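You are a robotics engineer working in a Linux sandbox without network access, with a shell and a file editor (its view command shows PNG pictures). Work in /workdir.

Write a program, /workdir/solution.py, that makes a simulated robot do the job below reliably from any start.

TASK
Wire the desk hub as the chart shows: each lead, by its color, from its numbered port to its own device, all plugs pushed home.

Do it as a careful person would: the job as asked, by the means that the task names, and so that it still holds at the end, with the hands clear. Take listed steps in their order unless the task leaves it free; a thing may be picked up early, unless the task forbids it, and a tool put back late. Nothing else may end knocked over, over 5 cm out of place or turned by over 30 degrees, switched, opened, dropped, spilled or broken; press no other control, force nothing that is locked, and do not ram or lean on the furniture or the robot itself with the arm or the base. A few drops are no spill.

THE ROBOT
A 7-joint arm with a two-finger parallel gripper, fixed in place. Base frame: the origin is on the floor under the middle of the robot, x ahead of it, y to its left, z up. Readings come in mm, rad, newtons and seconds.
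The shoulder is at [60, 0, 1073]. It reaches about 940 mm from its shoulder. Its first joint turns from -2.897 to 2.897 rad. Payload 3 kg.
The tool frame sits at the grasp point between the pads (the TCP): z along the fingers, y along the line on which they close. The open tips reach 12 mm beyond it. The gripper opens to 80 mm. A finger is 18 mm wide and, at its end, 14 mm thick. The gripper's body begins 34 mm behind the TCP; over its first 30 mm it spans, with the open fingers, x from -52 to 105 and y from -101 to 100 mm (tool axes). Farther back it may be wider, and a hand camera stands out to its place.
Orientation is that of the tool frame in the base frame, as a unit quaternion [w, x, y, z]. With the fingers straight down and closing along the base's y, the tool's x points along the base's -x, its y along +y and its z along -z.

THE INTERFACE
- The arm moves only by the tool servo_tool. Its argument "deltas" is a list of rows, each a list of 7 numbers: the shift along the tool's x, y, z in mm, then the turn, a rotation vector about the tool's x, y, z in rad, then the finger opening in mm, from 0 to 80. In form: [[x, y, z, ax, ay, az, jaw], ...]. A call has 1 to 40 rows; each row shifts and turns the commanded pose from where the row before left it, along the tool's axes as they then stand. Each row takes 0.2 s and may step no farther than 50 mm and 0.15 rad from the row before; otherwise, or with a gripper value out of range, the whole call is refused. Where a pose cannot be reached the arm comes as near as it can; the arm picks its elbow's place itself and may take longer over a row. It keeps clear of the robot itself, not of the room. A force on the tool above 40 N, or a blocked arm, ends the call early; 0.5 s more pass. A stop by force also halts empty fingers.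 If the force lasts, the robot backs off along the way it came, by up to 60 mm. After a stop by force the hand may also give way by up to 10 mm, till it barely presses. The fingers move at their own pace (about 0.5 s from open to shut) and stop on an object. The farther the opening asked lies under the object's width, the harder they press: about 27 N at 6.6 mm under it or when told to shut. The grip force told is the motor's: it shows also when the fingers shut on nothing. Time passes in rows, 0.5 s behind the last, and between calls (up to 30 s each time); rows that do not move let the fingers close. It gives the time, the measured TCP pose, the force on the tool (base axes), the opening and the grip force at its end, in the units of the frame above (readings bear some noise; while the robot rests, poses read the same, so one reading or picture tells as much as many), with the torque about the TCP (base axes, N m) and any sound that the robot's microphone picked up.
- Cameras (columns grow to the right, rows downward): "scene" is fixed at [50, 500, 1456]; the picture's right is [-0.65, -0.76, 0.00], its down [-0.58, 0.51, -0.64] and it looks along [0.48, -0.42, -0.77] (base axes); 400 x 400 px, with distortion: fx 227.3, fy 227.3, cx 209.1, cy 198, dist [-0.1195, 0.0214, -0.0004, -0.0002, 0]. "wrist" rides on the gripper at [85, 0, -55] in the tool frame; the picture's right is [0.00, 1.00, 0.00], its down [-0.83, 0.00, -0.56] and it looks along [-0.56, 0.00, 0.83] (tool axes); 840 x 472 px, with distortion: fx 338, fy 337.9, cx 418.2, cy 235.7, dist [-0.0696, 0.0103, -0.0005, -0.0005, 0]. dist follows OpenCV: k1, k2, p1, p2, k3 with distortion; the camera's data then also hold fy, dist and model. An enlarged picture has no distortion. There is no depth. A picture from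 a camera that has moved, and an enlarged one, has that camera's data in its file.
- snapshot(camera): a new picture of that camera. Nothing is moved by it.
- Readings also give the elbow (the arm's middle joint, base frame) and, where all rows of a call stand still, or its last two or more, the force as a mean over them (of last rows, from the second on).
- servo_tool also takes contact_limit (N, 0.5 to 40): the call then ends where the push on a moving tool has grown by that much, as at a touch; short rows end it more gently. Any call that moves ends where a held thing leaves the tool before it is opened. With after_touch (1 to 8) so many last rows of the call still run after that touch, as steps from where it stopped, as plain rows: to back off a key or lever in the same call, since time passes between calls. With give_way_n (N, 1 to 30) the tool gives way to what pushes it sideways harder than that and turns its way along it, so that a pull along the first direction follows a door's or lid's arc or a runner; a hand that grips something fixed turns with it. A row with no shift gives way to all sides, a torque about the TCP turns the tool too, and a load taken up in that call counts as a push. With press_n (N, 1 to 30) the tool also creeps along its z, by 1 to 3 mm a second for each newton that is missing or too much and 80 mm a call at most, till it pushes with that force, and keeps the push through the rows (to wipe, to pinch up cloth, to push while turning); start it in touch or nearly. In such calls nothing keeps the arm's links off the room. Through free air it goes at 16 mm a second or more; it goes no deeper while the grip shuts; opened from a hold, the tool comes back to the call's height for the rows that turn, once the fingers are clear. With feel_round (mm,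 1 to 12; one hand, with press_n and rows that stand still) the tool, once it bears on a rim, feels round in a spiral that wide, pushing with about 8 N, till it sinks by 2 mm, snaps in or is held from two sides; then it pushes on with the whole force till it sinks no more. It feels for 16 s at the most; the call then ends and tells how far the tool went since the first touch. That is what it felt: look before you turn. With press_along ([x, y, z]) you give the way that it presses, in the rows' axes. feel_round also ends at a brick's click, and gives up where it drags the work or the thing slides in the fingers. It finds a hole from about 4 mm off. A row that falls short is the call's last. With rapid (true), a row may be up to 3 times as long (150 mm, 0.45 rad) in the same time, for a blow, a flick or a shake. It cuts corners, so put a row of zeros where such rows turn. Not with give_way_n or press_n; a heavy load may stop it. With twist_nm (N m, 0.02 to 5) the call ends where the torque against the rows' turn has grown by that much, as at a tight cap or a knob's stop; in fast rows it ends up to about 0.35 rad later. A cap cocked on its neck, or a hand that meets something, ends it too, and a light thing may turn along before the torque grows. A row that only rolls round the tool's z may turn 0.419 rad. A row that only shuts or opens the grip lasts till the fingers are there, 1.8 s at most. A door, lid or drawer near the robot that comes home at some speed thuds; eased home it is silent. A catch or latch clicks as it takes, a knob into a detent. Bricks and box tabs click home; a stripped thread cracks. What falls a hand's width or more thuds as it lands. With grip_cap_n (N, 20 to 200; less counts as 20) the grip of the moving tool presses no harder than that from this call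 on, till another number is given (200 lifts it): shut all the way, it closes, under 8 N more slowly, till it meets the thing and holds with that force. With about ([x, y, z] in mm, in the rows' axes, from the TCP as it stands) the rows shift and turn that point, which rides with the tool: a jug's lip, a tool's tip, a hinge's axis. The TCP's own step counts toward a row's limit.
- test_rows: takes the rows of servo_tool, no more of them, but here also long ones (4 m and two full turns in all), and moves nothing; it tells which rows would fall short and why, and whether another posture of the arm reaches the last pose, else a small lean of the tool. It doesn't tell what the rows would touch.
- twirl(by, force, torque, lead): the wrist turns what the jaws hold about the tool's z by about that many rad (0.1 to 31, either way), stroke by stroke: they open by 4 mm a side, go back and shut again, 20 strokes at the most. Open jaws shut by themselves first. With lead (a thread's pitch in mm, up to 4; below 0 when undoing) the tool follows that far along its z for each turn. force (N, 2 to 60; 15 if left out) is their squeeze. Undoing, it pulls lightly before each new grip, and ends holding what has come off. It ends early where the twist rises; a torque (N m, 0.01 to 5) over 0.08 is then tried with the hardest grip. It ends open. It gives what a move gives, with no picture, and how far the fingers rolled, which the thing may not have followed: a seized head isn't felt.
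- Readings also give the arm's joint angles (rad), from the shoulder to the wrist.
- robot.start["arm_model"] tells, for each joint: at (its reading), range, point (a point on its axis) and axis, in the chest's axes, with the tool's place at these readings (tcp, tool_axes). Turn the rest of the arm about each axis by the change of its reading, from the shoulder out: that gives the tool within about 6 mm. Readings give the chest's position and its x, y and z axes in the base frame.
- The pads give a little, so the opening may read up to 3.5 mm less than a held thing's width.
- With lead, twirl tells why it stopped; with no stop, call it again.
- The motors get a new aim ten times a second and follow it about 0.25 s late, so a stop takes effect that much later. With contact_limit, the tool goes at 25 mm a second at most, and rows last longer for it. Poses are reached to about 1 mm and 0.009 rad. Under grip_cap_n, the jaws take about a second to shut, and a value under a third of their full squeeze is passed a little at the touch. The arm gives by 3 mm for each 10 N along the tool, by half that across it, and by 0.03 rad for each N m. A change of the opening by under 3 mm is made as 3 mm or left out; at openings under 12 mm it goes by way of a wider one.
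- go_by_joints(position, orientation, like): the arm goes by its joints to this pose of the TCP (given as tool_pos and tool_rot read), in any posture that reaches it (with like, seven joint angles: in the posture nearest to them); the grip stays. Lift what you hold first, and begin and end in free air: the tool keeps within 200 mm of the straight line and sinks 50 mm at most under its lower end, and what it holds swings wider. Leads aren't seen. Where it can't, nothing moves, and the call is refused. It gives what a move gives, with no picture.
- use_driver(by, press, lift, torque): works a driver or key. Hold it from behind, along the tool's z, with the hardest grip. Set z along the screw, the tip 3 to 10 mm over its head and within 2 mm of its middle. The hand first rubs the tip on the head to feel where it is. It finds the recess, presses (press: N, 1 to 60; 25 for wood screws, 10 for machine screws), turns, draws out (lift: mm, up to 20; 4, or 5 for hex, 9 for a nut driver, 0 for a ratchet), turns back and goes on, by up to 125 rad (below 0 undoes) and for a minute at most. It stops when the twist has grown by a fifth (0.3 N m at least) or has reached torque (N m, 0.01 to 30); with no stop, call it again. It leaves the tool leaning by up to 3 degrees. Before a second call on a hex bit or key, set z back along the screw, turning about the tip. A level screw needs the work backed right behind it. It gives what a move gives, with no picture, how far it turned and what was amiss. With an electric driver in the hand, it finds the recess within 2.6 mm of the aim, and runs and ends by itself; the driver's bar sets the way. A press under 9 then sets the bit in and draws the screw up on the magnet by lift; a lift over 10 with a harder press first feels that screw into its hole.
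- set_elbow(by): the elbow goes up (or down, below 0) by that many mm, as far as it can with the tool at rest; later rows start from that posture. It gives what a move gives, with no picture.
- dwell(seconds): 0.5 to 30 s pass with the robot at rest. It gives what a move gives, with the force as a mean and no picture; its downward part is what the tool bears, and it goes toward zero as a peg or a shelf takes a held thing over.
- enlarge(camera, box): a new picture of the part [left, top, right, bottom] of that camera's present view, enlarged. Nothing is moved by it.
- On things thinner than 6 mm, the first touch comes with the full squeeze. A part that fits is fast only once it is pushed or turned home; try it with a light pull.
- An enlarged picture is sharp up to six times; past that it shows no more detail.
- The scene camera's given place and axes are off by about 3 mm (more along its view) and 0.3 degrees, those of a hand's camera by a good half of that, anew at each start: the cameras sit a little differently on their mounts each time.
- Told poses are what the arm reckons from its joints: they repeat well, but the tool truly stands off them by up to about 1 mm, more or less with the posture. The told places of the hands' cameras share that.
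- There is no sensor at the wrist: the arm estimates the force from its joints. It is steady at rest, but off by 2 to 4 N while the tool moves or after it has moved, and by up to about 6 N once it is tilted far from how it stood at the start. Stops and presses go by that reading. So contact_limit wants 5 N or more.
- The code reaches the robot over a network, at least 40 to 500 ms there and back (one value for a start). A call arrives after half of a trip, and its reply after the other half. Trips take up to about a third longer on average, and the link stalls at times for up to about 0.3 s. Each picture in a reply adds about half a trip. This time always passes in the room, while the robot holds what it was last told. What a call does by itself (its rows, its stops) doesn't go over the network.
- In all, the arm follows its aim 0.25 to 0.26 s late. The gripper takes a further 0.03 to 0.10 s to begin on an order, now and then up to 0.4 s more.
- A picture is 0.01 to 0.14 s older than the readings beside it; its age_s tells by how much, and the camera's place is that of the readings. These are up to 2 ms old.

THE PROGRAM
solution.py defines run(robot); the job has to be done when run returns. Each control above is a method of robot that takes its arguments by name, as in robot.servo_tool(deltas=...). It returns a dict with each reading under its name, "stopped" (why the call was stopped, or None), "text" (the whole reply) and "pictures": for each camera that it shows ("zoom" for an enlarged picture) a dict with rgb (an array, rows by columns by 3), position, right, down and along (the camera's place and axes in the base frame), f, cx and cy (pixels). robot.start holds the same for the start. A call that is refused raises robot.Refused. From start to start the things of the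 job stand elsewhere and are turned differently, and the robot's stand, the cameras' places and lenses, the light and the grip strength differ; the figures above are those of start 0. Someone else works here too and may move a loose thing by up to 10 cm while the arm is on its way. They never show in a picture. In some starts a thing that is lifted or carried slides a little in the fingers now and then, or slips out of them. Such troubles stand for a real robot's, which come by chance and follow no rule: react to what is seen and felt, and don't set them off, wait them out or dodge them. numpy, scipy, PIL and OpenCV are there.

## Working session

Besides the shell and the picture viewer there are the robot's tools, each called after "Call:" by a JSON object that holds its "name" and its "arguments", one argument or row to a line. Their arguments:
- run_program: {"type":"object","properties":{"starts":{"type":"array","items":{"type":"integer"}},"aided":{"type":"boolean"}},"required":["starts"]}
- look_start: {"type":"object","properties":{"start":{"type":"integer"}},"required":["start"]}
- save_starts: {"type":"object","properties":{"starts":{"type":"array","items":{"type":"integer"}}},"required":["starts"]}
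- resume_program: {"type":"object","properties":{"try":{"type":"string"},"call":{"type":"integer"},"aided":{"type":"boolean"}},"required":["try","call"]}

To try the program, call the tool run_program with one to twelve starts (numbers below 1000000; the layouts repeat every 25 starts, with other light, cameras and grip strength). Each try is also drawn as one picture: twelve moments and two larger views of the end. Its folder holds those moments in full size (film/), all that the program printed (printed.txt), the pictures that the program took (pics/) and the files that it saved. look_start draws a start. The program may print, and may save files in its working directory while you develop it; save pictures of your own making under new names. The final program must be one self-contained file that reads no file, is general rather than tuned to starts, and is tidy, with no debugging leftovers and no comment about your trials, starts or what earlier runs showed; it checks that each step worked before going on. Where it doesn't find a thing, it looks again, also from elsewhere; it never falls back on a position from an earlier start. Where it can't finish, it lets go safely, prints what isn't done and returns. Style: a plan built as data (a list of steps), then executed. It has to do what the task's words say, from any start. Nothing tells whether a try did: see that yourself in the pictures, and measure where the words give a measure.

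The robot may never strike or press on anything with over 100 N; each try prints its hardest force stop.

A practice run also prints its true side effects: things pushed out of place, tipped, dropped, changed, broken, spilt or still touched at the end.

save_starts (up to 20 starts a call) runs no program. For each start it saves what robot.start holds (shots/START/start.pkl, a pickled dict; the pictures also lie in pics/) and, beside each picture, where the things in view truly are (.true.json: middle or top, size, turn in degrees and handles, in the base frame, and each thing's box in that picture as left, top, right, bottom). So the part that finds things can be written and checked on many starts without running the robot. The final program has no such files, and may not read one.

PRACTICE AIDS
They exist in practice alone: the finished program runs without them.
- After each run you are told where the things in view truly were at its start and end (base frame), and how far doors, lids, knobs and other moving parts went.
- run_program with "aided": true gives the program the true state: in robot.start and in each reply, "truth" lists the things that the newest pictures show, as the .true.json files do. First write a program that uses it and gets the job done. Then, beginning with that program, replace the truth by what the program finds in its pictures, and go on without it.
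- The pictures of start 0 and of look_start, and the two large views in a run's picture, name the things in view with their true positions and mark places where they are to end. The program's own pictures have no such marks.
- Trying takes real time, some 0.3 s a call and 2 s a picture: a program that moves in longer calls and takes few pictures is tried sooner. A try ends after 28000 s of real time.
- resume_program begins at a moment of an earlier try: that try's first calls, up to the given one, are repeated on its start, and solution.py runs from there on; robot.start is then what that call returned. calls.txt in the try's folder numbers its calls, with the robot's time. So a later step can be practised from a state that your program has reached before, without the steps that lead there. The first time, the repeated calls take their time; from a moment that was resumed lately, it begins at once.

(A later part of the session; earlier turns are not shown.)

```bash
cd /workdir && cat src/d_leads.py && cat t29.py sm.py expb.py lg.sh && ls runs | tail -20
```

```text
# ---------------------------------------------------------------- finding plugs


@dataclass(frozen=True)
class Plug:
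    """Plug axes: x toward its tip, z up, the origin in the middle of its body's front."""
    color: str
    pose: Pose
    width: float
    misfit: float

    @property
    def dip(self):
        """By what angle a kink in its cord makes it lie nose down; zero where that is too little to be sure."""
        angle = -np.arcsin(self.pose.R[2, 0])
        return angle if angle > np.radians(5) else 0.0


def middle_of(plug_pose):
    return plug_pose.apply([-BODY_LENGTH / 2, 0, 0])


def pose_about(middle, yaw):
    """The pose of a level plug with its middle at this point."""
    return level_pose(middle, yaw) @ level_pose([BODY_LENGTH / 2, 0, 0])


class LeadView:
    """How much each pixel of a rig-frame view shows each lead's color, and where that can be told."""

    def __init__(self, view, seated=()):
        self.view = view
        rows, cols = view.rgb.shape[:2]
        pixels = grid(np.arange(0.0, rows, 4), np.arange(0.0, cols, 4))[..., ::-1] + 1.5
        rays = view.rays(pixels)
        on_desk = (view.pose.p - rays * view.pose.p[2] / np.minimum(rays[..., 2:], -1e-3))[..., :2]
        desk = view.clear(pixels) & ((on_desk > WORK_LOW) & (on_desk < WORK_HIGH)).all(-1)
        self.known = cv2.resize(np.float32(desk), (cols, rows))
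        for socket in seated:
            blank_out(self.known, view, level_pose(socket.centre), plug_parts(socket.plug_width, 1.5)[:2])

        def shrunk(image):
            return cv2.resize(image, desk.shape[::-1], interpolation=cv2.INTER_AREA)

        self.desk_color = np.median(shrunk(view.rgb)[desk], 0)
        rgb = cv2.GaussianBlur(view.rgb, (0, 0), 0.7) / self.desk_color
        self.masks = color_masks(rgb)
        colored, gray = sum(self.masks.values()), np.float32(rgb.mean(-1))
        bare = desk & ~ndimage.binary_dilation(shrunk(colored) > 0.1, iterations=2)
        filled = shrunk(gray)[tuple(ndimage.distance_transform_edt(~bare, return_indices=True)[1])]
        kernel = 2 * round(5 * view.focal[0] / view.pose.p[2]) + 5
        level = cv2.resize(np.float32(cv2.medianBlur(np.uint8((100 * filled).clip(1, 255)), kernel)), (cols, rows))
        self.masks["white"] = ((100 * gray / level - 1.15) / 0.3).clip(0, 1) * (1 - colored)
        self.any_lead = colored + self.masks["white"]

    def evidence(self, color):
        """Per pixel: the color's mask, and the weight it has where no other lead or thing is in the way."""
        mask = self.masks[color]
        return np.dstack([mask, self.known * (1 - 2 * (self.any_lead - mask)).clip(0, 1), self.known])


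def color_masks(rgb):
    hue, saturation = hue_and_saturation(rgb)
    nearest = np.argmin([np.abs(wrap(hue - HUES[name])) for name in HUES], 0)
    return {name: np.float32(nearest == i) * np.float32(2 * saturation / SATURATIONS[name] - 0.5).clip(0, 1)
            for i, name in enumerate(HUES)}


def color_maps(looks, color, points):
    """How much all views, and the views on average, show the color at these points; half where it is hidden."""
    mask, weight, known = np.moveaxis([look.view.sample(points, look.evidence(color)) for look in looks], -1, 0)
    in_sight = known.sum(0) > 1.5
    hull = (1 - weight * (1 - mask)).min(0) * (0.5 + 0.5 * weight.max(0))
    return hull * in_sight, ((weight * mask).sum(0) + 0.05) / (weight.sum(0) + 0.1) * in_sight


def plug_scores(top, cord, cells, yaws):
    """How well two maps of a color, at the height of plugs and of cords, show a plug at each cell and heading."""
    spins = np.array([turn_about(2, yaw)[:2, :2].T for yaw in yaws])

    def share(image, xs, ys):
        probes = grid(np.array(xs) + BODY_LENGTH / 2, ys).reshape(-1, 2)
        return sample(image, (cells[:, None, None] + probes @ spins)[..., ::-1]).mean(-1)

    body, behind = np.linspace(-BODY_LENGTH + 2, -2, 6), -BODY_LENGTH - np.array([5, 9, 13, 17, 21])
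    freer, fuller = np.sort([share(top, body, [y]) for y in (-12, 12)], 0)
    return (share(top, body, [-5, 0, 5]) - 0.55 * freer - 0.2 * fuller - 0.5 * share(top, [3, 5], [-6.5, 6.5])
            - 0.5 * share(top, behind[:2], [-7, 7]) + 0.5 * share(cord, behind, [0])
            - 0.3 * share(cord, [14, 18, 22], [0]) + 0.05 * np.cos(yaws))


def guess_plugs(looks, color, low, high):
    """Level poses between two corners on the desk where the color has a plug's shape, each with its score."""
    points = grid(*(np.arange(a - 50.0, b + 50.0) for a, b in zip(low, high)), [PLUG_HEIGHT / 2])[:, :, 0]
    top = color_maps(looks, color, points + 4.5 * UP)[0]
    cord = cv2.dilate(color_maps(looks, color, points + UP)[1], np.ones((3, 3)))
    guesses, yaws = [], np.radians(np.arange(0, 360, 5))
    for _ in range(3):
        cells = np.argwhere((cv2.blur(top, (9, 9)) > 0.55)[50:-50, 50:-50]) + 50
        cells = cells[cells.sum(1) % 2 == 0][:3000]
        scores = plug_scores(top, cord, cells, yaws) if len(cells) else np.zeros((1, 1))
        if scores.max() < 0.8:
            break
        cell, turn = np.unravel_index(scores.argmax(), scores.shape)
        middle = points[tuple(cells[cell])]
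        guesses.append((scores.max(), pose_about(middle, yaws[turn])))
        top[(np.abs((points - middle) @ turn_about(2, yaws[turn])) < [20, 9.5, 1]).all(-1)] = 0
    return guesses


def bevelled_box(xs, half_width, half_height, bevel=0.9):
    corners = grid(xs, [-half_width, half_width], [-half_height, half_height]).reshape(-1, 3)
    inward = -np.sign(corners - corners.mean(0)) * bevel
    return np.vstack([corners + inward * (1 - axis) for axis in np.eye(3)])


def plug_parts(width, margin=0.0):
    """The corners of a plug's body, strain relief and tip."""
    parts = ((-BODY_LENGTH, 0, width / 2, PLUG_HEIGHT / 2), (-BODY_LENGTH - RELIEF_LENGTH, 2 - BODY_LENGTH, 3.8, 3.8),
             (-2, 10, 6.2, 2.4))
    return [bevelled_box([rear - margin, front + margin], y + margin, z + margin) for rear, front, y, z in parts]


def blank_out(image, view, pose, parts):
    for part in parts:
        corners = view.project(pose.apply(part))
        if corners.min() > -500:
            cv2.fillConvexPoly(image, cv2.convexHull(np.int32(corners.round())), 0)


def coverage(view, points, pixels, softness=0.7):
    """How much the outline of a convex solid covers these pixels."""
    corners = view.project(points)
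    corners = corners[cv2.convexHull(np.float32(corners), returnPoints=False)[:, 0]]
    normals = (np.roll(corners, -1, 0) - corners) @ [[0, -1], [1, 0]]
    normals /= np.linalg.norm(normals, axis=1, keepdims=True) + 1e-9
    outside = (pixels @ normals.T - (corners * normals).sum(1)).max(1)
    return 1 / (1 + np.exp(np.clip(outside / softness, -30, 30)))


def color_patches(looks, color, pose, margin, neighbours=()):
    """Per view, the pixels round a plug at this pose that no other lead or plug hides, with the color's mask there."""
    patches, around = [], pose.apply(bevelled_box([-BODY_LENGTH - margin, 6], 13.5, 8))
    for look in looks:
        corners = look.view.project(around)
        if look.view.inside(corners).any() and corners.min() > -500:
            pixels = grid(*(np.arange(a, b, 1.5) for a, b in zip(corners.min(0), corners.max(0)))).reshape(-1, 2)
            mask, weight, _ = sample(look.evidence(color), pixels).T
            keep = (weight > 0.5) & (coverage(look.view, around, pixels) > 0.5)
            for other, part in product(neighbours, plug_parts(PLUG_WIDTHS["wide"], 2.5)[:2]):
                keep &= coverage(look.view, other.apply(part), pixels) < 0.5
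            patches.append((look.view, pixels[keep], mask[keep]))
    return patches


def outline_misses(patches, color, pose, width):
    """Per pixel, how much more of the color shows than a plug explains. Of white, only the top is sure to show."""
    body, relief, tip = plug_parts(width)
    sure, maybe = (body[body[:, 2] > 0], [body, relief, tip]) if color == "white" else (body, [body, relief])
    misses = [np.zeros(0)]
    for view, pixels, mask in patches:
        most = np.max([coverage(view, pose.apply(part), pixels) for part in maybe], 0)
        misses.append(mask - np.clip(mask, coverage(view, pose.apply(sure), pixels), most))
    return np.concatenate(misses)


def fit_plug(looks, color, guess, neighbours, widths):
    """The plug, of one of these widths, whose outline agrees best with the color in all views."""
    patches, usual, spread = color_patches(looks, color, guess, 6, neighbours), np.mean(widths) - 0.6, 0.4 + np.ptp(widths)

    def residuals(values):
        misses = outline_misses(patches, color, guess @ small_pose(values), values[6])
        return np.r_[misses, values[2:5] / [1.2, 0.06, 0.2], (values[6] - usual) / spread]

    fit = least_squares(residuals, [0] * 6 + [usual], x_scale=[1, 1, 1, 0.1, 0.1, 0.05, 1], ftol=1e-3, max_nfev=15)
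    return Plug(color, guess @ small_pose(fit.x), fit.x[6] + 0.6, np.mean(fit.fun ** 2))


def find_plugs(looks, color, widths, low=WORK_LOW, high=WORK_HIGH):
    """The loose plugs of a color, the surest first."""
    guesses, plugs = guess_plugs(looks, color, low, high), []
    for score, pose in guesses:
        neighbours = [other for _, other in guesses[:2] if other is not pose and apart(other, pose)[0] < 60]
        plug = fit_plug(looks, color, pose, neighbours, widths)
        if plug.misfit > 0.015:
            about_face = fit_plug(looks, color, pose_about(middle_of(pose), pose.yaw + np.pi), neighbours, widths)
            plug = about_face if about_face.misfit < 0.75 * plug.misfit else plug
        plugs.append((score, plug))
    plugs = [(score - 5 * plug.misfit, plug) for score, plug in plugs if 9 < plug.width < 21 and plug.pose.p[2] < 20]
    return [plug for score, plug in sorted(plugs, key=lambda entry: -entry[0]) if score > 0.75]


def stand_out(look, color, socket):
    """How far a plug stands out of its socket, counting its skew as well; None if it isn't in it."""
    patches = color_patches([look], color, level_pose(socket.centre), 16)
    options = list(product(np.arange(-2, 12, 0.5), (0, -4, 4, -8, 8, -12, 12, -17, 17)))
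    poses = [level_pose(socket.centre - [gap, 0, 0], np.radians(skew)) for gap, skew in options]
    misses = [np.sum(outline_misses(patches, color, pose, socket.plug_width - 0.6) ** 2) for pose in poses]
    gap, skew = options[np.argmin(misses)]
    shown = sum(np.sum(mask ** 2) for _, _, mask in patches)
    stand_out.info = gap, skew, min(misses) / (shown + 1e-9)
    return gap + 1.5 * max(abs(skew) - 4, 0) if min(misses) < 0.22 * shown else None
from t28 import *
import t28
from multiprocessing import Pool
def one(s):
    run,views,looks,plugs,cs,arm=load(s); k=.6; t=time.time(); plan=make_plan(arm,WIRING,plugs,1.5); t=time.time()-t; im=ortho(views,k)
    order=list(dict.fromkeys(p.color for p in plan if isinstance(p,Connect)))
    for c in order: cv2.polylines(im,[np.array([px(p,k) for p in future_cord(WIRING[c])])],False,tuple(int(v*.6) for v in PAL[c]),1)
    for i,p in enumerate(plan):
        if isinstance(p,SetAside):
            cv2.putText(im,str(i+1),px(p.place.p+[6,6,0],k),0,.4,(0,0,0),1); cv2.arrowedLine(im,px(middle_of(p.lies),k),px(middle_of(p.place),k),(0,0,0),1,tipLength=.1); cv2.line(im,px(p.place.p,k),px(p.place.apply([-30,0,0]),k),PAL[p.step.color],4); cv2.line(im,px(p.place.p,k),px(p.lies.apply([-220,0,0]),k),PAL[p.step.color],1)
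    L=open(f'runs/{run}/log.txt').read(); old=''.join(dict.fromkeys(m[1][0] for m in re.finditer(r'connect \[ (\w+)>',L)))
    cv2.putText(im,f"{s} {''.join(c[0] for c in order)} (was {old}) {len(plan)-12} asides {t:.0f}s",(4,im.shape[0]-6),0,.55,(0,255,255),1); return im
S=ALL[int(sys.argv[1]):int(sys.argv[2])]
montage(Pool(2).map(one,S),3,rot=False)
import sys,re
run=sys.argv[1]; bad='-b' in sys.argv
for st in [a for a in sys.argv[2:] if a[0]!='-']:
    print('==',st); L=open(f'runs/{run}_start{st}/log.txt').read().split('\n'); cur=None; ok=[]
    def flush():
        global cur
        if cur:
            s=' '.join(cur)
            clean=not re.search(r'POP|STOP|POST|dip|S |tug|survey|LOST|MISS|PULL|SLIDE|CROWD|FAIL|feel',s); nm=cur[0].split()[1]; nm=nm[0]+re.sub('ort|~.*','',nm.split('>')[1])[:2]
            if bad and clean and s.endswith('OK'): ok.append(nm+('=' if '~' in s else ''))
            elif bad and clean and '~' in s and 'lay_down' in s: ok.append(nm+'~')
            else:
                if ok: print('   ok:',' '.join(ok)); ok.clear()
                print(s)
        cur=None
    for l in L:
        m=re.match(r'> #(\d+) (?:connect|set_aside) \[ (\S+?)(?: to \[\s*(\S+)\s+(\S+) .*)?\]',l)
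        if m: flush(); cur=[f'{m[1]} {m[2]}'+(f'~to({float(m[3]):.0f},{float(m[4]):.0f})' if m[3] else '')]; phase=''; continue
        if 'check_seats' in l:
            flush(); g=re.findall(r'(\w+>\w+):(\S+?)[ }]',l); print('   seats',re.search(r'#\d+',l)[0],' '.join(f'{a}:{b}' for a,b in g if b=='None' or float(b)>3.4)); continue
        if re.search('Error|Traceback',l): print(l[:200])
        if cur is None:
            if ' pop' in l and l.strip().startswith('#'): print('   POP',l[:70])
            continue
        if m:=re.search(r'locate  -> \[Plug\(\w+ \[\s*(\S+)\s+(\S+)\s+(\S+?)\s*\]@(\S+) w(\S+) m(\S+) roll\S+ pitch(-?\d+)',l): cur.append(f'({float(m[1]):.0f},{float(m[2]):.0f},{float(m[3]):.0f}@{m[4]} m{m[6][1:]}'+(f' dip{m[7][1:]})' if int(m[7])<-5 else ')'))
        elif 'locate  -> [None' in l: cur.append('NOTFOUND')
        elif m:=re.search(r'truth #\d+ in plug axes \[\s*(\S+)\s+(\S+)\s+(\S+?)\s*\] dyaw (\S+)',l):
            if abs(float(m[2]))>2 or abs(float(m[1])+16)>4 or abs(float(m[4]))>6: cur.append(f'ERR[{m[1]},{m[2]},{m[3]},{m[4]}]')
        elif m:=re.search(r'choose_grip  -> (\[None|\[Hold\(b(\d+)\S* a\S+ t(\d+)\S* y(\S+)\) (\d+)\S* (\S+)\])',l): cur.append('NOGRIP' if m[1]=='[None' else f'b{m[2]}t{m[3]}y{m[4]}'+(f' CROWD{float(m[6]):.0f}' if float(m[6])>1.5 else ''))
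        elif m:=re.search(r'> #(\d+) (pull|slide|draw_cord) \[ (.*) cost (\S+?)\]',l): cur.append(f'PULL#{m[1]} '+re.sub(r'\[\s*(-?\d+)\.\d*\s+(-?\d+)\.\d*\s+\S+\s*\]',r'\1,\2',m[3])+' c'+m[4])
        elif 'survey [' in l: cur.append('survey')
        elif 'is_still_there  -> False' in l: cur.append('MOVED')
        elif 'is_covered  -> True' in l: cur.append('cov')
        elif m:=re.search(r'grasp  -> (\w+)',l): cur.append('w'+w if m[1]=='True' else f'blocked z{z}')
        elif m:=re.search(r'fit_held_plug .*slip \[\s*(\S+)\s+(\S+)\s+(\S+?)\s*\] pitch (\S+) edges (\S+)',l):
            v=[float(x) for x in m.groups()]
            if abs(v[0])>3.5 or abs(v[1])>1.2 or abs(v[2]-.4)>1.5 or abs(v[3])>3.5 or v[4]<.03: cur.append('H[%.0f,%.1f,%.1f,p%.0f,e%.2f]'%tuple(v))
        elif 'line_up  -> None' in l: cur.append('ASKEW')
        elif 'push_home  -> False' in l: cur.append('MISS')
        elif 'carry  -> False' in l: cur.append('CARRYFAIL')
        elif m:=re.search(r'truth #\d+ at (.*)',l): cur.append('true'+m[1])
        elif m:=re.search(r'> #\d+ (plug_in|lay_down|straighten|reseat)',l): phase=m[1]; cur.append(m[1]) if m[1]!='plug_in' else 0
        elif m:=re.search(r'(connect|set_aside)  -> (\w+)',l): cur.append({'True':'OK','False':'x'}.get(m[2],'POSTPONED'))
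        elif m:=re.match(r'\s+#(\d+) t\d+ \w+ p\[\s*(\S+)\s+(\S+)\s+(\S+?)\s*\] F\[(.*?)\] w(\S+)',l):
            w=m[6]; z=m[4]
            if ' pop' in l: cur.append(f'POP#{m[1]}')
            if 'feel_round' in l: cur.append('feel')
            if 'passed its limit' in l: cur.append(f'STOP#{m[1]}')
            if 'left the tool' in l: cur.append(f'LOST#{m[1]}')
            if re.search("'contact_limit': (9.0|7.2)",l) and 'stopped' in l and 'left the' not in l: cur.append(f'tug#{m[1]}')
    flush()
    if ok: print('   ok:',' '.join(ok))
# expb.py body.py RUNDIR:call[:seated,...] ... : dev build whose run() resumes with the logged rig frame
import sys,pickle,subprocess,re,numpy as np
subprocess.run(['./build.sh','final'],stdout=subprocess.DEVNULL); S={}
for a in sys.argv[2:]:
    r,n=a.split(':'); n=int(n); E=[e for e in pickle.load(open(f'runs/{r}/log.pkl','rb')) if 'frame' in e]; e=min(E,key=lambda e:abs(e['n']-n))
    L=open(f'runs/{r}/log.txt').read().split('\n'); seated=set(); plugs={}; hold=None
    for l in L:
        m=re.search(r'#(\d+)',l)
        if m and int(m[1])>n and not l.strip().startswith('truth'): break
        if m:=re.match(r'> #\d+ (?:connect|set_aside) \[ (\w+)>(\w+)',l): cur=(m[1],m[2])
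        if 'connect  -> True' in l: seated.add(cur)
        if 'note_plugs' in l:
            for m in re.finditer(r'\[(\w+) (\w+)\]:Plug\(\w+ \[\s*(\S+)\s+(\S+)\s+(\S+?)\s*\]@(\S+)',l): plugs[m[1],m[2]]=[float(x) for x in m.groups()[2:]]
        if m:=re.search(r'(?:plug_in|lay_down) \[ \S+ Hold\(b(\S+) a(\S+) t(\S+) y0(S?)',l): hold=(float(m[1]),float(m[2]),float(m[3]),0.,bool(m[4]))
    clock=float([l for l in open(f'runs/{r}/calls.txt') if l.split()[0]==str(n)][0].split()[1])
    S[a]=dict(clock=clock,frame=[x.tolist() for x in e['frame']],mount=[x.tolist() for x in e['mount']],seated=sorted(seated),plugs=plugs,cur=cur,hold=hold)
src=open('solution.py').read()+f'''
STATES={S!r}
SOCK={{s.name.replace(' ',''):s for s in SOCKETS}}
def resume(robot):
    name,s=min(STATES.items(),key=lambda kv:abs(kv[1]['clock']-robot.start.get('clock',0)))
    job=Job(robot); arm=job.arm; arm.frame=Pose(*map(np.array,s['frame'])); arm.mount=Pose(*map(np.array,s['mount']))
    job.seated={{Connect(c,SOCK[k]) for c,k in s['seated']}}; job.pushed=set(job.seated); arm.sounds['snap']=len(job.seated)
    job.plugs={{k:Plug(k[0],level_pose(v[:3],np.radians(v[3])),PLUG_WIDTHS[k[1]],0) for k,v in s['plugs'].items() if all(k!=d.plug for d in job.seated)}}
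    if robot.start['gripper_force']>5: arm.jaw=0.0
    return name,job,Connect(s['cur'][0],SOCK[s['cur'][1]]),s['hold'] and Hold(*s['hold'])
def truth_of(job,step):
    for t in job.arm.robot.snapshot(camera='wrist')['truth']:
        if t['name']==f'{{step.color}} {{step.socket.end}} plug': return job.arm.frame.inverse().apply(t['centre']).round(1),round(np.degrees(wrap(np.radians(t['yaw']+90)-job.arm.frame.yaw))),t['tilt']
'''+open(sys.argv[1]).read()+open('src/z_dev.py').read()
open('solution.py','w').write(src); print({k:(v['clock'],v['cur'],v['hold']) for k,v in S.items()})
#!/bin/bash
# lg.sh RUN from to : log lines between call numbers
awk -v a=$2 -v b=$3 '{ if (match($0,/#[0-9]+/)) n=substr($0,RSTART+1,RLENGTH-1)+0; if ($1!="truth") m=n; if (m>=a && m<=b) print }' runs/$1/log.txt | cut -c1-${4:-200}
027_start46
028_start35
029_start46
030_start35
031_start46
032_start42
033_start46
034_start46
035_start19
035_start21
035_start23
035_start24
035_start25
035_start26
035_start27
035_start35
035_start39
035_start42
035_start45
035_start46
```

```bash
cd /workdir && grep -n " pop" runs/035_start21/log.txt runs/035_start45/log.txt | cut -c1-220; python3 sm.py 035 -b 21 45 | cut -c1-260
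```

```text
runs/035_start21/log.txt:586:      #508 t888 go_by p[-220.   178.2  156.2] F[-0.9  1.8 -0.7] w80.0  pop  
runs/035_start45/log.txt:546:      #492 t787 servo p[-119.9    0.2   27.2] F[-0.5 -0.9  0.3] w12.6 {'contact_limit': 6} pop stopped in row 17: the force on the tool changed by as much as was asked; the commanded pose now
== 21
   ok: yCA~ yCA= yp3~ yp3= wLI~ wLI= gp4~ gp4= gMI~ gMI= rp1~ rp1= rDR rp1 oVI op6
303 blue>FAN (-91,-228,5@-8 m.062) b23t4y0S CROWD7 PULL#315 [-217,-207@-16 -329,-215 c8.1 w2.6 x
   ok: bFA
355 blue>port5 (-62,-218,5@-2 m.007) b20t9y0S CROWD2 w15.7 OK
   ok: gp4
409 green>MIC (-149,-325,5@-77 m.003) b20t9y0S w12.8 OK
   ok: wp2
462 white>LIGHT (-73,93,4@-27 m.045 dip13) b30t4y0 CROWD6 w13.4 cov H[-0,-1.0,-1.3,p0,e0.13] MISS feel OK
507 yellow>port3 POP#508 (-187,244,6@-18 m.003) b20t20y0 w16.0 OK reseat
   seats #549 red>DRIVE:None red>port1:9.00
549 red>DRIVE survey NOTFOUND true[-377.1  202.8  -52.2] x
579 red>DRIVE survey NOTFOUND true[-377.1  202.8  -52.2] x
603 red>DRIVE survey NOTFOUND true[-377.1  202.8  -52.2] PULL#627 [-245,120@-21 -148,-22 c25.7 w1.6 x
   ok: rDR
677 yellow>CARDS (-115,224,6@52 m.004 dip6) b28t14y0 w13.1 OK reseat
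   seats #724 red>port1:9.00
== 45
   ok: op6~ op6= bFA~ bFA= bp5~ bp5= gMI~ gMI= rp1~ rp1= rDR~ rDR= yCA~ yCA= wLI wp2 yp3
287 yellow>CARDS (-93,338,5@68 m.002) b20t20y0 w12.9 OK
317 red>DRIVE (-93,-6,6@-40 m.010) b17t29y26S CROWD2 w12.9 H[3,0.1,0.9,p-4,e0.78] OK
   ok: rp1 gp4 gMI
442 blue>FAN (-98,-74,5@44 m.006 dip11) b15t29y-12S CROWD12 PULL#460 [-222,-179@50 -319,-127 c15.6 w2.2 x
471 blue>FAN (-110,-69,6@11 m.009) b15t29y-12S CROWD5 w13.3 lay_down POP#492 x
496 blue>FAN (-105,4,5@21 m.005 dip9) b20t25y0S CROWD4 w12.9 cov H[-2,-0.2,-2.0,p4,e0.15] OK
   seats #535 green>port4:None
535 green>port4 survey (-42,-252,6@11 m.044 dip15) b17t9y-12 w16.3 H[1,-0.2,-0.3,p-14,e0.35] OK
594 blue>port5 (-106,-94,6@79 m.003) b20t9y0S CROWD2 w15.9 OK
   seats #684 
   ok: oVI op6
```

```bash
cd /workdir && ./lg.sh 035_start23 515 545 230
```

```text
      #515 t829 servo p[-137.9 -186.1  150.1] F[-2.   0.6  0.4] w80.0    q[ 1.9  0.5 -1.4  2.8  1.1  0.1 -0. ]
  < #515 lay_down  -> None 
  < #515 connect  -> False 
> #515 connect [ blue>FAN]
  < #521 note_plugs [[v517 v519 v521] blue] -> {[blue small]:Plug(blue [ -91.9 -196.     5.2]@-14 w14.1 m0.003 roll-4 pitch-2) [blue wide]:Plug(blue [-91.1 -58.    4.9]@47 w17.2 m0.004 roll-1 pitch-3)} 
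  < #521 locate  -> [Plug(blue [ -91.9 -196.     5.2]@-14 w14.1 m0.003 roll-4 pitch-2) [v517 v519 v521]] 
  < #521 choose_grip  -> [Hold(b28.0 a10.3 t29.0 y-12) 28.14 0.02] 
      #522 t841 go_by p[-119.3 -188.9  145.2] F[-0.3  0.8 -0.2] w80.0    q[-1.4 -0.4  1.5  2.8 -0.7 -0.1  1.4]
      #523 t842 servo p[-118.2 -189.8   81. ] F[-1.  -0.1  0. ] w27.9    q[-1.8 -0.6  2.   2.8 -0.6 -0.3  1.4]
  < #524 is_still_there  -> True 
      #525 t844 servo p[-118.4 -189.6   32.4] F[-1.2  1.1  2.8] w27.9    q[-1.9 -0.8  2.1  2.7 -0.5 -0.5  1.5]
      #526 t847 servo p[-119.3 -190.1   15.5] F[0.4 0.6 0.4] w27.9 {'contact_limit': 6}   q[-2.  -0.9  2.2  2.7 -0.5 -0.5  1.5]
      #527 t848 servo p[-119.3 -190.    15.6] F[0.4 0.5 0.4] w13.0    q[-2.  -0.9  2.2  2.7 -0.5 -0.5  1.5]
  < #527 grasp  -> True 
  < #527 is_covered  -> False 
  > #527 plug_in [ blue>FAN Hold(b28.0 a10.1 t29.0 y0)]
  < #527 way_over  -> [[-119.1 -189.2   88. ]@-26 [ -93. -341.   88.]@-0] 
      #528 t849 servo p[-119.3 -189.6   29. ] F[0.1 1.  0.2] w13.0 {'contact_limit': 9.0}   q[-1.9 -0.8  2.2  2.7 -0.5 -0.5  1.5]
      #529 t852 servo p[-119.1 -189.5   87.8] F[-1.6  1.6 -1.3] w13.0 {'contact_limit': 9.0}   q[-1.8 -0.6  2.   2.8 -0.6 -0.3  1.4]
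      #530 t860 servo p[ -92.9 -340.3   89. ] F[-1.3  3.1 -0.6] w13.0 {'contact_limit': 9.0}   q[-2.9 -0.5  2.4  2.6 -0.9 -0.6  0.6]
      #531 t862 servo p[ -75.8 -339.1   80.4] F[-0.4  0.7  0.5] w13.0 {'contact_limit': 9.0}   q[-2.9 -0.5  2.4  2.6 -0.9 -0.6  0.7]
      #532 t863 servo p[ -68.  -339.4   75.3] F[-1.2  1.   0.6] w13.0 {'contact_limit': 9.0}   q[-2.9 -0.5  2.5  2.5 -1.  -0.6  0.7]
      #533 t864 servo p[ -64.9 -338.8   72.5] F[-0.8  1.3 -0.2] w13.0 {'contact_limit': 9.0}   q[-2.9 -0.6  2.4  2.5 -0.9 -0.6  0.7]
      #534 t866 servo p[ -60.1 -340.    70.3] F[-0.8  1.2  0.5] w13.0 {'contact_limit': 9.0}   q[-2.9 -0.6  2.5  2.5 -0.9 -0.6  0.8]
  < #534 carry  -> True 
      #535 t866 servo p[ -60.1 -340.4   69.8] F[-0.9  1.2  0.3] w13.0 {'contact_limit': 9.0}   q[-2.9 -0.6  2.5  2.5 -0.9 -0.6  0.8]
      #536 t867 servo p[ -59.6 -338.8   63.7] F[-0.8  0.8 -0.1] w13.0 {'contact_limit': 9.0}   q[-2.9 -0.6  2.5  2.5 -0.9 -0.6  0.7]
      #537 t868 servo p[ -59.6 -339.    59.8] F[ 0.3  0.8 -0.7] w13.0 {'contact_limit': 9.0}   q[-2.9 -0.6  2.5  2.5 -0.9 -0.6  0.7]
      #538 t869 servo p[ -58.7 -338.3   57.4] F[ 0.7  1.2 -0.1] w13.0 {'contact_limit': 9.0}   q[-2.9 -0.6  2.5  2.5 -0.9 -0.6  0.7]
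      #539 t870 servo p[ -59.1 -337.4   54.6] F[-0.8  1.5 -0.4] w13.0 {'contact_limit': 9.0}   q[-2.9 -0.6  2.5  2.5 -0.9 -0.6  0.8]
      #540 t871 servo p[ -59.1 -337.6   53. ] F[-0.9  1.5 -0.7] w13.0 {'contact_limit': 9.0}   q[-2.9 -0.6  2.5  2.5 -0.9 -0.6  0.8]
      #541 t872 servo p[ -59.2 -337.5   51.3] F[-0.6  1.9 -0.5] w13.0 {'contact_limit': 9.0}   q[-2.9 -0.6  2.5  2.5 -0.9 -0.6  0.8]
      #542 t873 servo p[ -59.3 -337.5   50.3] F[-1.   1.6 -1.3] w13.0 {'contact_limit': 9.0}   q[-2.9 -0.6  2.5  2.5 -0.9 -0.6  0.8]
      #543 t874 servo p[ -58.3 -336.6   49.6] F[-1.2  2.2 -1. ] w13.0 {'contact_limit': 9.0}   q[-2.9 -0.6  2.5  2.5 -0.9 -0.6  0.8]
  < #543 carry  -> False 
      #544 t876 servo p[ -88.2 -336.4   69. ] F[-0.2  0.8 -2.1] w13.0 {'contact_limit': 9.0}   q[-2.8 -0.5  2.4  2.6 -0.9 -0.6  0.7]
  < #544 plug_in  -> False 
  < #544 free_place  -> [-108.8 -329.6    5.5]@-40 
  > #544 lay_down [ blue>FAN Hold(b28.0 a10.1 t29.0 y0) [-108.8 -329.6    5.5]@-40 88.00]
      #545 t878 servo p[ -88.7 -337.1   87.7] F[ 0.4  2.  -0.4] w13.0 {'contact_limit': 9.0}   q[-2.8 -0.5  2.4  2.6 -1.  -0.5  0.7]
```

```bash
cd /workdir && ./lg.sh 035_start21 470 512 200 | grep -v "^  < .*carry" ; ./lg.sh 035_start45 478 496 200; grep -c " q\[" runs/035_start*/log.txt; grep -h " q\[" runs/035_start*/log.txt | grep -o "q\[.*" | tr -d 'q[]' | awk '{a=$3<0?-$3:$3; b=int(a*4)/4; c[b]++} END{for(k in c) print k,c[k]}' | sort -n
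```

```text
  < #474 note_plugs [[v470 v472 v474] white] -> {[white small]:Plug(white [-73.4  93.3   4.5]@-27 w13.6 m0.045 roll-6 pitch-13)} 
  < #474 locate  -> [Plug(white [-73.4  93.3   4.5]@-27 w13.6 m0.045 roll-6 pitch-13) [v470 v472 v474]] 
    truth #474 in plug axes [-14.1  -0.2  -0.9] dyaw -4.4 tilt 83
  < #474 choose_grip  -> [Hold(b30.0 a8.0 t4.0 y0) 28.00 6.01] 
  < #480 choose_pull  -> None limit 11.0
      #482 t835 servo p[-100.   106.3   77.8] F[-0.7  2.   0.4] w28.2    
  < #483 is_still_there  -> True 
      #484 t837 servo p[-100.5  107.2   29.2] F[-2.4  2.1 -0.2] w28.2    
      #485 t839 servo p[-99.8 106.7  13.6] F[-1.6  0.9 -0.1] w28.2 {'contact_limit': 6}   
      #486 t840 servo p[-99.9 106.7  13.7] F[-1.6  0.9 -0.2] w13.4    
  < #486 grasp  -> True 
  < #486 is_covered  -> True 
      #487 t842 servo p[-128.2  121.6   14.9] F[-0.4  1.3 -1.9] w13.4 {'contact_limit': 9.0}   
  > #487 plug_in [ white>LIGHT Hold(b30.8 a1.2 t17.3 y0)]
  < #487 way_over  -> [[-128.8  121.1   88. ]@-27 [-95.8 165.   88. ]@-0] 
      #488 t844 servo p[-129.   121.3   29. ] F[-0.7  1.6 -2. ] w13.4 {'contact_limit': 9.0}   
      #489 t847 servo p[-128.3  120.7   87.7] F[-0.1  1.6 -2.5] w13.4 {'contact_limit': 9.0}   
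      #490 t850 servo p[-95.8 165.3  88.1] F[-0.8  1.4 -2.1] w13.4 {'contact_limit': 9.0}   
      #491 t852 servo p[-63.5 165.6  58.8] F[-1.4  2.4 -0.6] w13.4 {'contact_limit': 9.0}   
      #492 t854 servo p[-63.9 165.1  30. ] F[-1.2  2.2 -1.5] w13.4 {'contact_limit': 9.0}   
  < #493 fit_held_plug  -> [-33.4 164.3  27. ]@0 slip [-0.3 -1.  -1.3] pitch 0.1 edges 0.13
    socket off None
  < #493 line_up  -> [-30.5 166.   38.8]@0 
      #494 t857 servo p[-44.4 165.5  38.8] F[-1.3  2.4 -0.7] w13.4    
      #495 t860 servo p[-35.1 165.3  35.7] F[-30.6   2.3   1.9] w13.4 {'contact_limit': np.float64(32.0)}   
      #496 t861 servo p[-35.1 165.3  35.6] F[-17.9   0.5  -0.9] w13.1    
  < #496 push_home  -> False 
      #497 t863 servo p[-54.  165.8  39. ] F[-0.5  2.1 -0.3] w13.1    
      #498 t864 servo p[-63.8 164.9  30.1] F[ 0.6  2.4 -0.5] w13.1 {'contact_limit': 9.0}   
  < #499 fit_held_plug  -> [-34.9 165.3  27.7]@0 slip [-2.   0.4 -0.9] pitch -0.4 edges 0.05
    socket off None
  < #499 line_up  -> [-28.8 164.6  38.8]@-0 
      #500 t866 servo p[-42.6 165.   38.9] F[-1.5  2.8 -0.3] w13.1    
      #501 t876 servo p[-32.4 164.3  38.5] F[-0.6  2.1 -1.9] w13.1 {'press_n': 10, 'feel_round': 4.5} snap stopped in row 5: it sank and bears again, or is held from two sides; the commanded pose is n
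      #502 t877 servo p[-31.2 164.7  39.1] F[-26.6   2.4   6.8] w13.1 {'contact_limit': 32}   
      #503 t878 servo p[-31.3 164.7  39. ] F[-15.3   1.9   3.5] w13.1    
  < #503 push_home  -> True 
  < #503 plug_in  -> True 
      #504 t880 servo p[-31.3 164.7  39.1] F[-1.2  2.3  0.1] w19.2    
      #505 t881 servo p[-34.8 164.8  68.9] F[-1.1  2.1 -0.9] w19.2    
      #506 t884 servo p[-69.9 163.7 150.3] F[-1.2  0.9 -0.7] w19.2    
      #507 t885 servo p[-69.4 164.1 151.4] F[-1.1  1.8  0. ] w80.0    
  < #507 connect  -> True 
> #507 connect [ yellow>port3]
      #508 t888 go_by p[-220.   178.2  156.2] F[-0.9  1.8 -0.7] w80.0  pop  
  < #483 note_plugs [[v479 v481 v483] blue] -> {[blue small]:Plug(blue [-109.9  -68.6    5.7]@11 w13.7 m0.009 roll2 pitch-0) [blue wide]:Plug(blue [-181.6 -136.4    5.3]@-15 w16.9 m0.019 roll-1 pitch-
  < #483 locate  -> [Plug(blue [-109.9  -68.6    5.7]@11 w13.7 m0.009 roll2 pitch-0) [v479 v481 v483]] 
  < #483 choose_grip  -> [Hold(b15.0 a14.8 t29.0 y-12S) 24.14 4.88] 
      #485 t770 servo p[-124.3  -71.6   86. ] F[ 0.6 -0.9  1.2] w24.4    
  < #486 is_still_there  -> True 
      #487 t772 servo p[-124.7  -71.4   35.9] F[-1.  -0.5  0.5] w24.4    
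      #488 t775 servo p[-124.9  -71.8   20.1] F[0.1 0.3 2.2] w24.4 {'contact_limit': 6}   
      #489 t776 servo p[-124.6  -71.6   20.1] F[0.7 0.2 0.9] w13.3    
  < #489 grasp  -> True 
  < #489 is_covered  -> False 
  > #489 plug_in [ blue>FAN Hold(b14.9 a14.6 t29.0 y0S)]
  < #489 plug_in  -> False 
  < #489 free_place  -> [-105.2    0.     5.5]@-0 
  > #489 lay_down [ blue>FAN Hold(b14.9 a14.6 t29.0 y0S) [-105.2    0.     5.5]@-0 88.00]
      #490 t780 servo p[-125.3  -71.5   87.2] F[ 1.6  0.3 -1.8] w12.6 {'contact_limit': 9.0}   
      #491 t783 servo p[-119.8   -0.2   88. ] F[-0.8 -2.7 -0.3] w12.6 {'contact_limit': 9.0}   
  < #491 carry  -> True 
      #492 t787 servo p[-119.9    0.2   27.2] F[-0.5 -0.9  0.3] w12.6 {'contact_limit': 6} pop stopped in row 17: the force on the tool changed by as much as was asked; the commanded pose now lies on 
      #493 t788 servo p[-119.9   -0.    27.4] F[ 0.  -1.   0.3] w20.7    
      #494 t790 servo p[-120.2   -0.5   57. ] F[ 0.5 -0.7 -2.2] w20.7    
      #495 t792 servo p[-140.3    0.9  149.8] F[ 0.6 -0.1 -0.5] w20.7    
      #496 t793 servo p[-139.9    0.1  150.1] F[ 0.5 -0.1  0. ] w79.9    
  < #496 lay_down  -> None 
  < #496 connect  -> False 
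> #496 connect [ blue>FAN]
runs/035_start19/log.txt:0
runs/035_start21/log.txt:14
runs/035_start23/log.txt:43
runs/035_start24/log.txt:0
runs/035_start25/log.txt:0
runs/035_start26/log.txt:0
runs/035_start27/log.txt:0
runs/035_start35/log.txt:2
runs/035_start39/log.txt:0
runs/035_start42/log.txt:4
runs/035_start45/log.txt:2
runs/035_start46/log.txt:11
0.75 27
1 14
1.25 7
1.5 2
2 7
2.25 8
2.5 11
```

```bash
cd /workdir && cat pv.py | head -30; python3 t27.py 035 2>&1 | tail -40
```

```text
import sys,cv2,numpy as np,glob,os,pickle
# pv.py RUN cols scale n n n ... -> view/a.png (rotated so that faces are at top)
def pics(r):
    e=[x for x in pickle.load(open(f'runs/{r}/log.pkl','rb')) if x['kind'] in('snapshot','enlarge')]
    f=sorted([x for x in glob.glob(f'runs/{r}/pics/*.png') if not os.path.basename(x).startswith('000')],key=lambda s:int(os.path.basename(s).split('_')[0]))
    return {a['n']:(b,a) for a,b in zip(e,f)}
if __name__=='__main__':
  run,cols,k=sys.argv[1],int(sys.argv[2]),float(sys.argv[3]); ims=[]; cache={}
  for n in sys.argv[4:]:
    r=run
    if ':' in n: r,n=n.split(':'); r=run.split('_')[0]+'_start'+r
    if r not in cache: cache[r]=pics(r)
    n=min(cache[r],key=lambda m:abs(m-int(n))); f=cache[r][n][0]
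    im=cv2.imread(f)[::-1,::-1]
    if 'wrist' in f: im=im[110:]
    else: im=cv2.resize(im,None,fx=570/im.shape[1],fy=570/im.shape[1],interpolation=cv2.INTER_AREA)
    im=cv2.resize(im,None,fx=k,fy=k,interpolation=cv2.INTER_AREA if k<1 else cv2.INTER_CUBIC)
    g=130/max(np.median(im),20); im=np.clip(im*min(g,2.5),0,255).astype(np.uint8)
    cv2.putText(im,f'{r.split("start")[1]}:{n}',(4,16),0,.55,(0,255,255),2); ims.append(im)
  h=max(i.shape[0] for i in ims); w=max(i.shape[1] for i in ims)
  ims=[np.pad(i,((0,h-i.shape[0]+2),(0,w-i.shape[1]+2),(0,0)),constant_values=90) for i in ims]
  while len(ims)%cols: ims.append(np.zeros_like(ims[0]))
  cv2.imwrite('view/a.png',np.vstack([np.hstack(ims[i:i+cols]) for i in range(0,len(ims),cols)]))
035 19 188 s white port 2 crowd 1.63 S [np.int64(2), np.int64(8), np.int64(7), np.int64(2)]  x 
035 19 448 c white port 2 crowd 1.78 S [np.int64(11), np.int64(5), np.int64(1), np.int64(0)]  OK 
035 21 361 c blue port 5 crowd 1.95 S [np.int64(10), np.int64(1), np.int64(0), np.int64(0)]  OK 
035 21 474 c white LIGHT crowd 6.01  [np.int64(11), np.int64(1), np.int64(5), np.int64(22)] cov OK POP
035 23 583 c blue port 5 crowd 4.02 S [np.int64(6), np.int64(0), np.int64(0), np.int64(0)]  OK 
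035 24 475 c blue port 5 crowd 1.13 S [np.int64(5), np.int64(0), np.int64(0), np.int64(0)]  OK 
035 26 349 c blue port 5 crowd 2.00 S [np.int64(0), np.int64(0), np.int64(0), np.int64(0)]  OK 
035 27 433 c green MIC crowd 2.38 S [np.int64(0), np.int64(0), np.int64(0), np.int64(1)] cov OK 
035 27 620 c orange port 6 crowd 3.39 S [np.int64(4), np.int64(0), np.int64(0), np.int64(0)] cov OK 
035 35 538 c white LIGHT crowd 1.16  [np.int64(0), np.int64(0), np.int64(0), np.int64(0)]  OK 
035 45 329 c red DRIVE crowd 1.77 S [np.int64(13), np.int64(14), np.int64(10), np.int64(0)]  OK 
035 45 483 c blue FAN crowd 4.88 S [np.int64(25), np.int64(14), np.int64(15), np.int64(12)]  x POP
035 45 502 c blue FAN crowd 4.40 S [np.int64(12), np.int64(8), np.int64(9), np.int64(12)] cov OK 
035 45 600 c blue port 5 crowd 1.54 S [np.int64(0), np.int64(0), np.int64(0), np.int64(0)]  OK 
035 46 387 c blue port 5 crowd 2.02 S [np.int64(13), np.int64(1), np.int64(0), np.int64(0)]  OK 
035 46 586 c yellow CARDS crowd 3.92 S [np.int64(7), np.int64(10), np.int64(16), np.int64(20)] cov OK 
```

```bash
cd /workdir && python3 pv.py 035_start21 3 0.62 472 483 493 45:481 45:486 45:498; ls runs/035_start21/film
```

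```text
00_0s.png
01_35s.png
02_96s.png
03_137s.png
04_194s.png
05_301s.png
06_419s.png
07_645s.png
08_757s.png
09_888s.png
10_1096s.png
11_1245s.png
```

View /workdir/view/a.png

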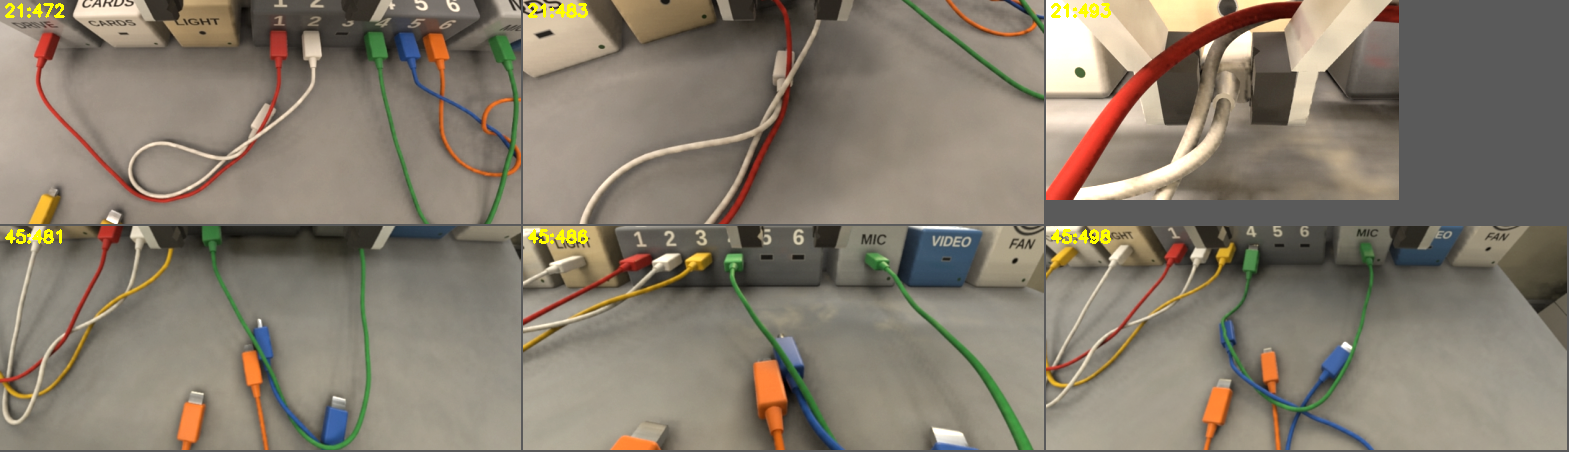

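```bash
cd /workdir && grep -h "    seat " runs/035_start*/log.txt | awk '{print $(NF-2),$(NF-1)}' | sort | uniq -c | sort -k2 | head -40; grep -n "seat orange VIDEO\|seat red port 1" runs/035_start{35,24,21}/log.txt; ./lg.sh 035_start35 619 640 150 | grep -v "^  < .*carry"; cat t12.py
```

```text
      2 [-2.0, 17.0,
      9 [0.0, 0.0,
      1 [0.0, 4.0,
      2 [0.5, -4.0,
     31 [0.5, 0.0,
      2 [0.5, 4.0,
      4 [1.0, -4.0,
     31 [1.0, 0.0,
      1 [1.0, 4.0,
      4 [1.5, -4.0,
     19 [1.5, 0.0,
      1 [1.5, 4.0,
      1 [2.0, -4.0,
      1 [2.0, -8.0,
     22 [2.0, 0.0,
      1 [2.5, -8.0,
     14 [2.5, 0.0,
      2 [2.5, 4.0,
      1 [3.0, -4.0,
      2 [3.0, -8.0,
      1 [3.0, 0.0,
runs/035_start35/log.txt:709:    seat red port 1 [1.0, 0.0, 0.03]
runs/035_start35/log.txt:717:    seat orange VIDEO [2.0, -8.0, 0.04]
runs/035_start24/log.txt:652:    seat orange VIDEO [2.5, -8.0, 0.06]
runs/035_start24/log.txt:659:    seat red port 1 [0.5, 0.0, 0.07]
runs/035_start21/log.txt:622:    seat red port 1 [3.0, -8.0, 0.02]
runs/035_start21/log.txt:630:    seat orange VIDEO [1.0, 0.0, 0.05]
runs/035_start21/log.txt:772:    seat red port 1 [3.0, -8.0, 0.02]
runs/035_start21/log.txt:780:    seat orange VIDEO [1.5, 0.0, 0.04]
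      #619 t999 servo p[ -39.7 -253.2   78.5] F[ 1.7 -0.6  0.7] w31.9    
      #620 t1001 servo p[ -34.3 -253.3   43.5] F[ 1.1 -0.4  0. ] w31.9 {'contact_limit': 6}   
      #621 t1002 servo p[ -34.4 -253.3   43.6] F[ 1.1 -0.5 -0.1] w13.1    
      #622 t1005 servo p[ -32.1 -254.5   43.4] F[ 1.1 -2.7 -0.3] w12.9 {'contact_limit': np.float64(32.0)}  stopped in row 8: the force on the tool ch
      #623 t1007 servo p[ -31.4 -254.3   43.7] F[ 2.6 -3.   0.4] w12.9 {'contact_limit': np.float64(31.999519731535038)}  stopped in row 7: the force 
  < #623 push_home  -> False 
      #624 t1008 servo p[ -31.1 -253.5   43.5] F[1.1 0.8 0.4] w31.9    
      #625 t1010 servo p[ -39.5 -253.5   72.8] F[1.5 0.3 0. ] w31.9    
      #626 t1011 servo p[ -70.6 -253.8  149.7] F[ 2.2 -0.7  0.3] w31.9    
      #627 t1012 servo p[ -70.3 -253.9  150.1] F[ 2.1 -0.3  0.5] w79.6    
  < #627 reseat  -> None 
  < #627 check_seats  -> {red>DRIVE:0.50 yellow>CARDS:1.50 red>port1:1.00 white>port2:2.50 white>LIGHT:2.00 yellow>port3:0.50 orange>port6:0.50 green>
cpu 45.061391775000004 sounds {'snap': 12}
from dev import *
for R in sys.argv[1:]:
    rows=[]
    for d in sorted(glob.glob(f'runs/{R}_*')):
        E=[e for e in pickle.load(open(d+'/log.pkl','rb')) if e.get('truth')]; last={}
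        for e in E:
            fr=Pose(*e['frame'])
            for t in e['truth']:
                if t['name'].endswith('plug'): last[t['name']]=(fr.inverse().apply(t['centre']),np.degrees(wrap(np.radians(t.get('yaw',0)+90)-fr.yaw)),t.get('tilt'))
        for k,(p,y,tl) in last.items():
            if p[2]>28: rows.append((d.split('start')[1],k[:-5],p[0],p[2],y,tl))
    a=np.array([r[2:5] for r in rows]); print(R,len(a),'x',np.percentile(a[:,0],[5,50,95]).round(1),'|yaw|',np.percentile(abs(a[:,2]),[50,80,90,97]).round(1))
    print('  ','; '.join('%s %s x%.1f z%.1f y%.0f t%s'%r for r in rows if abs(r[4])>3.5 or r[2]<-19))
```

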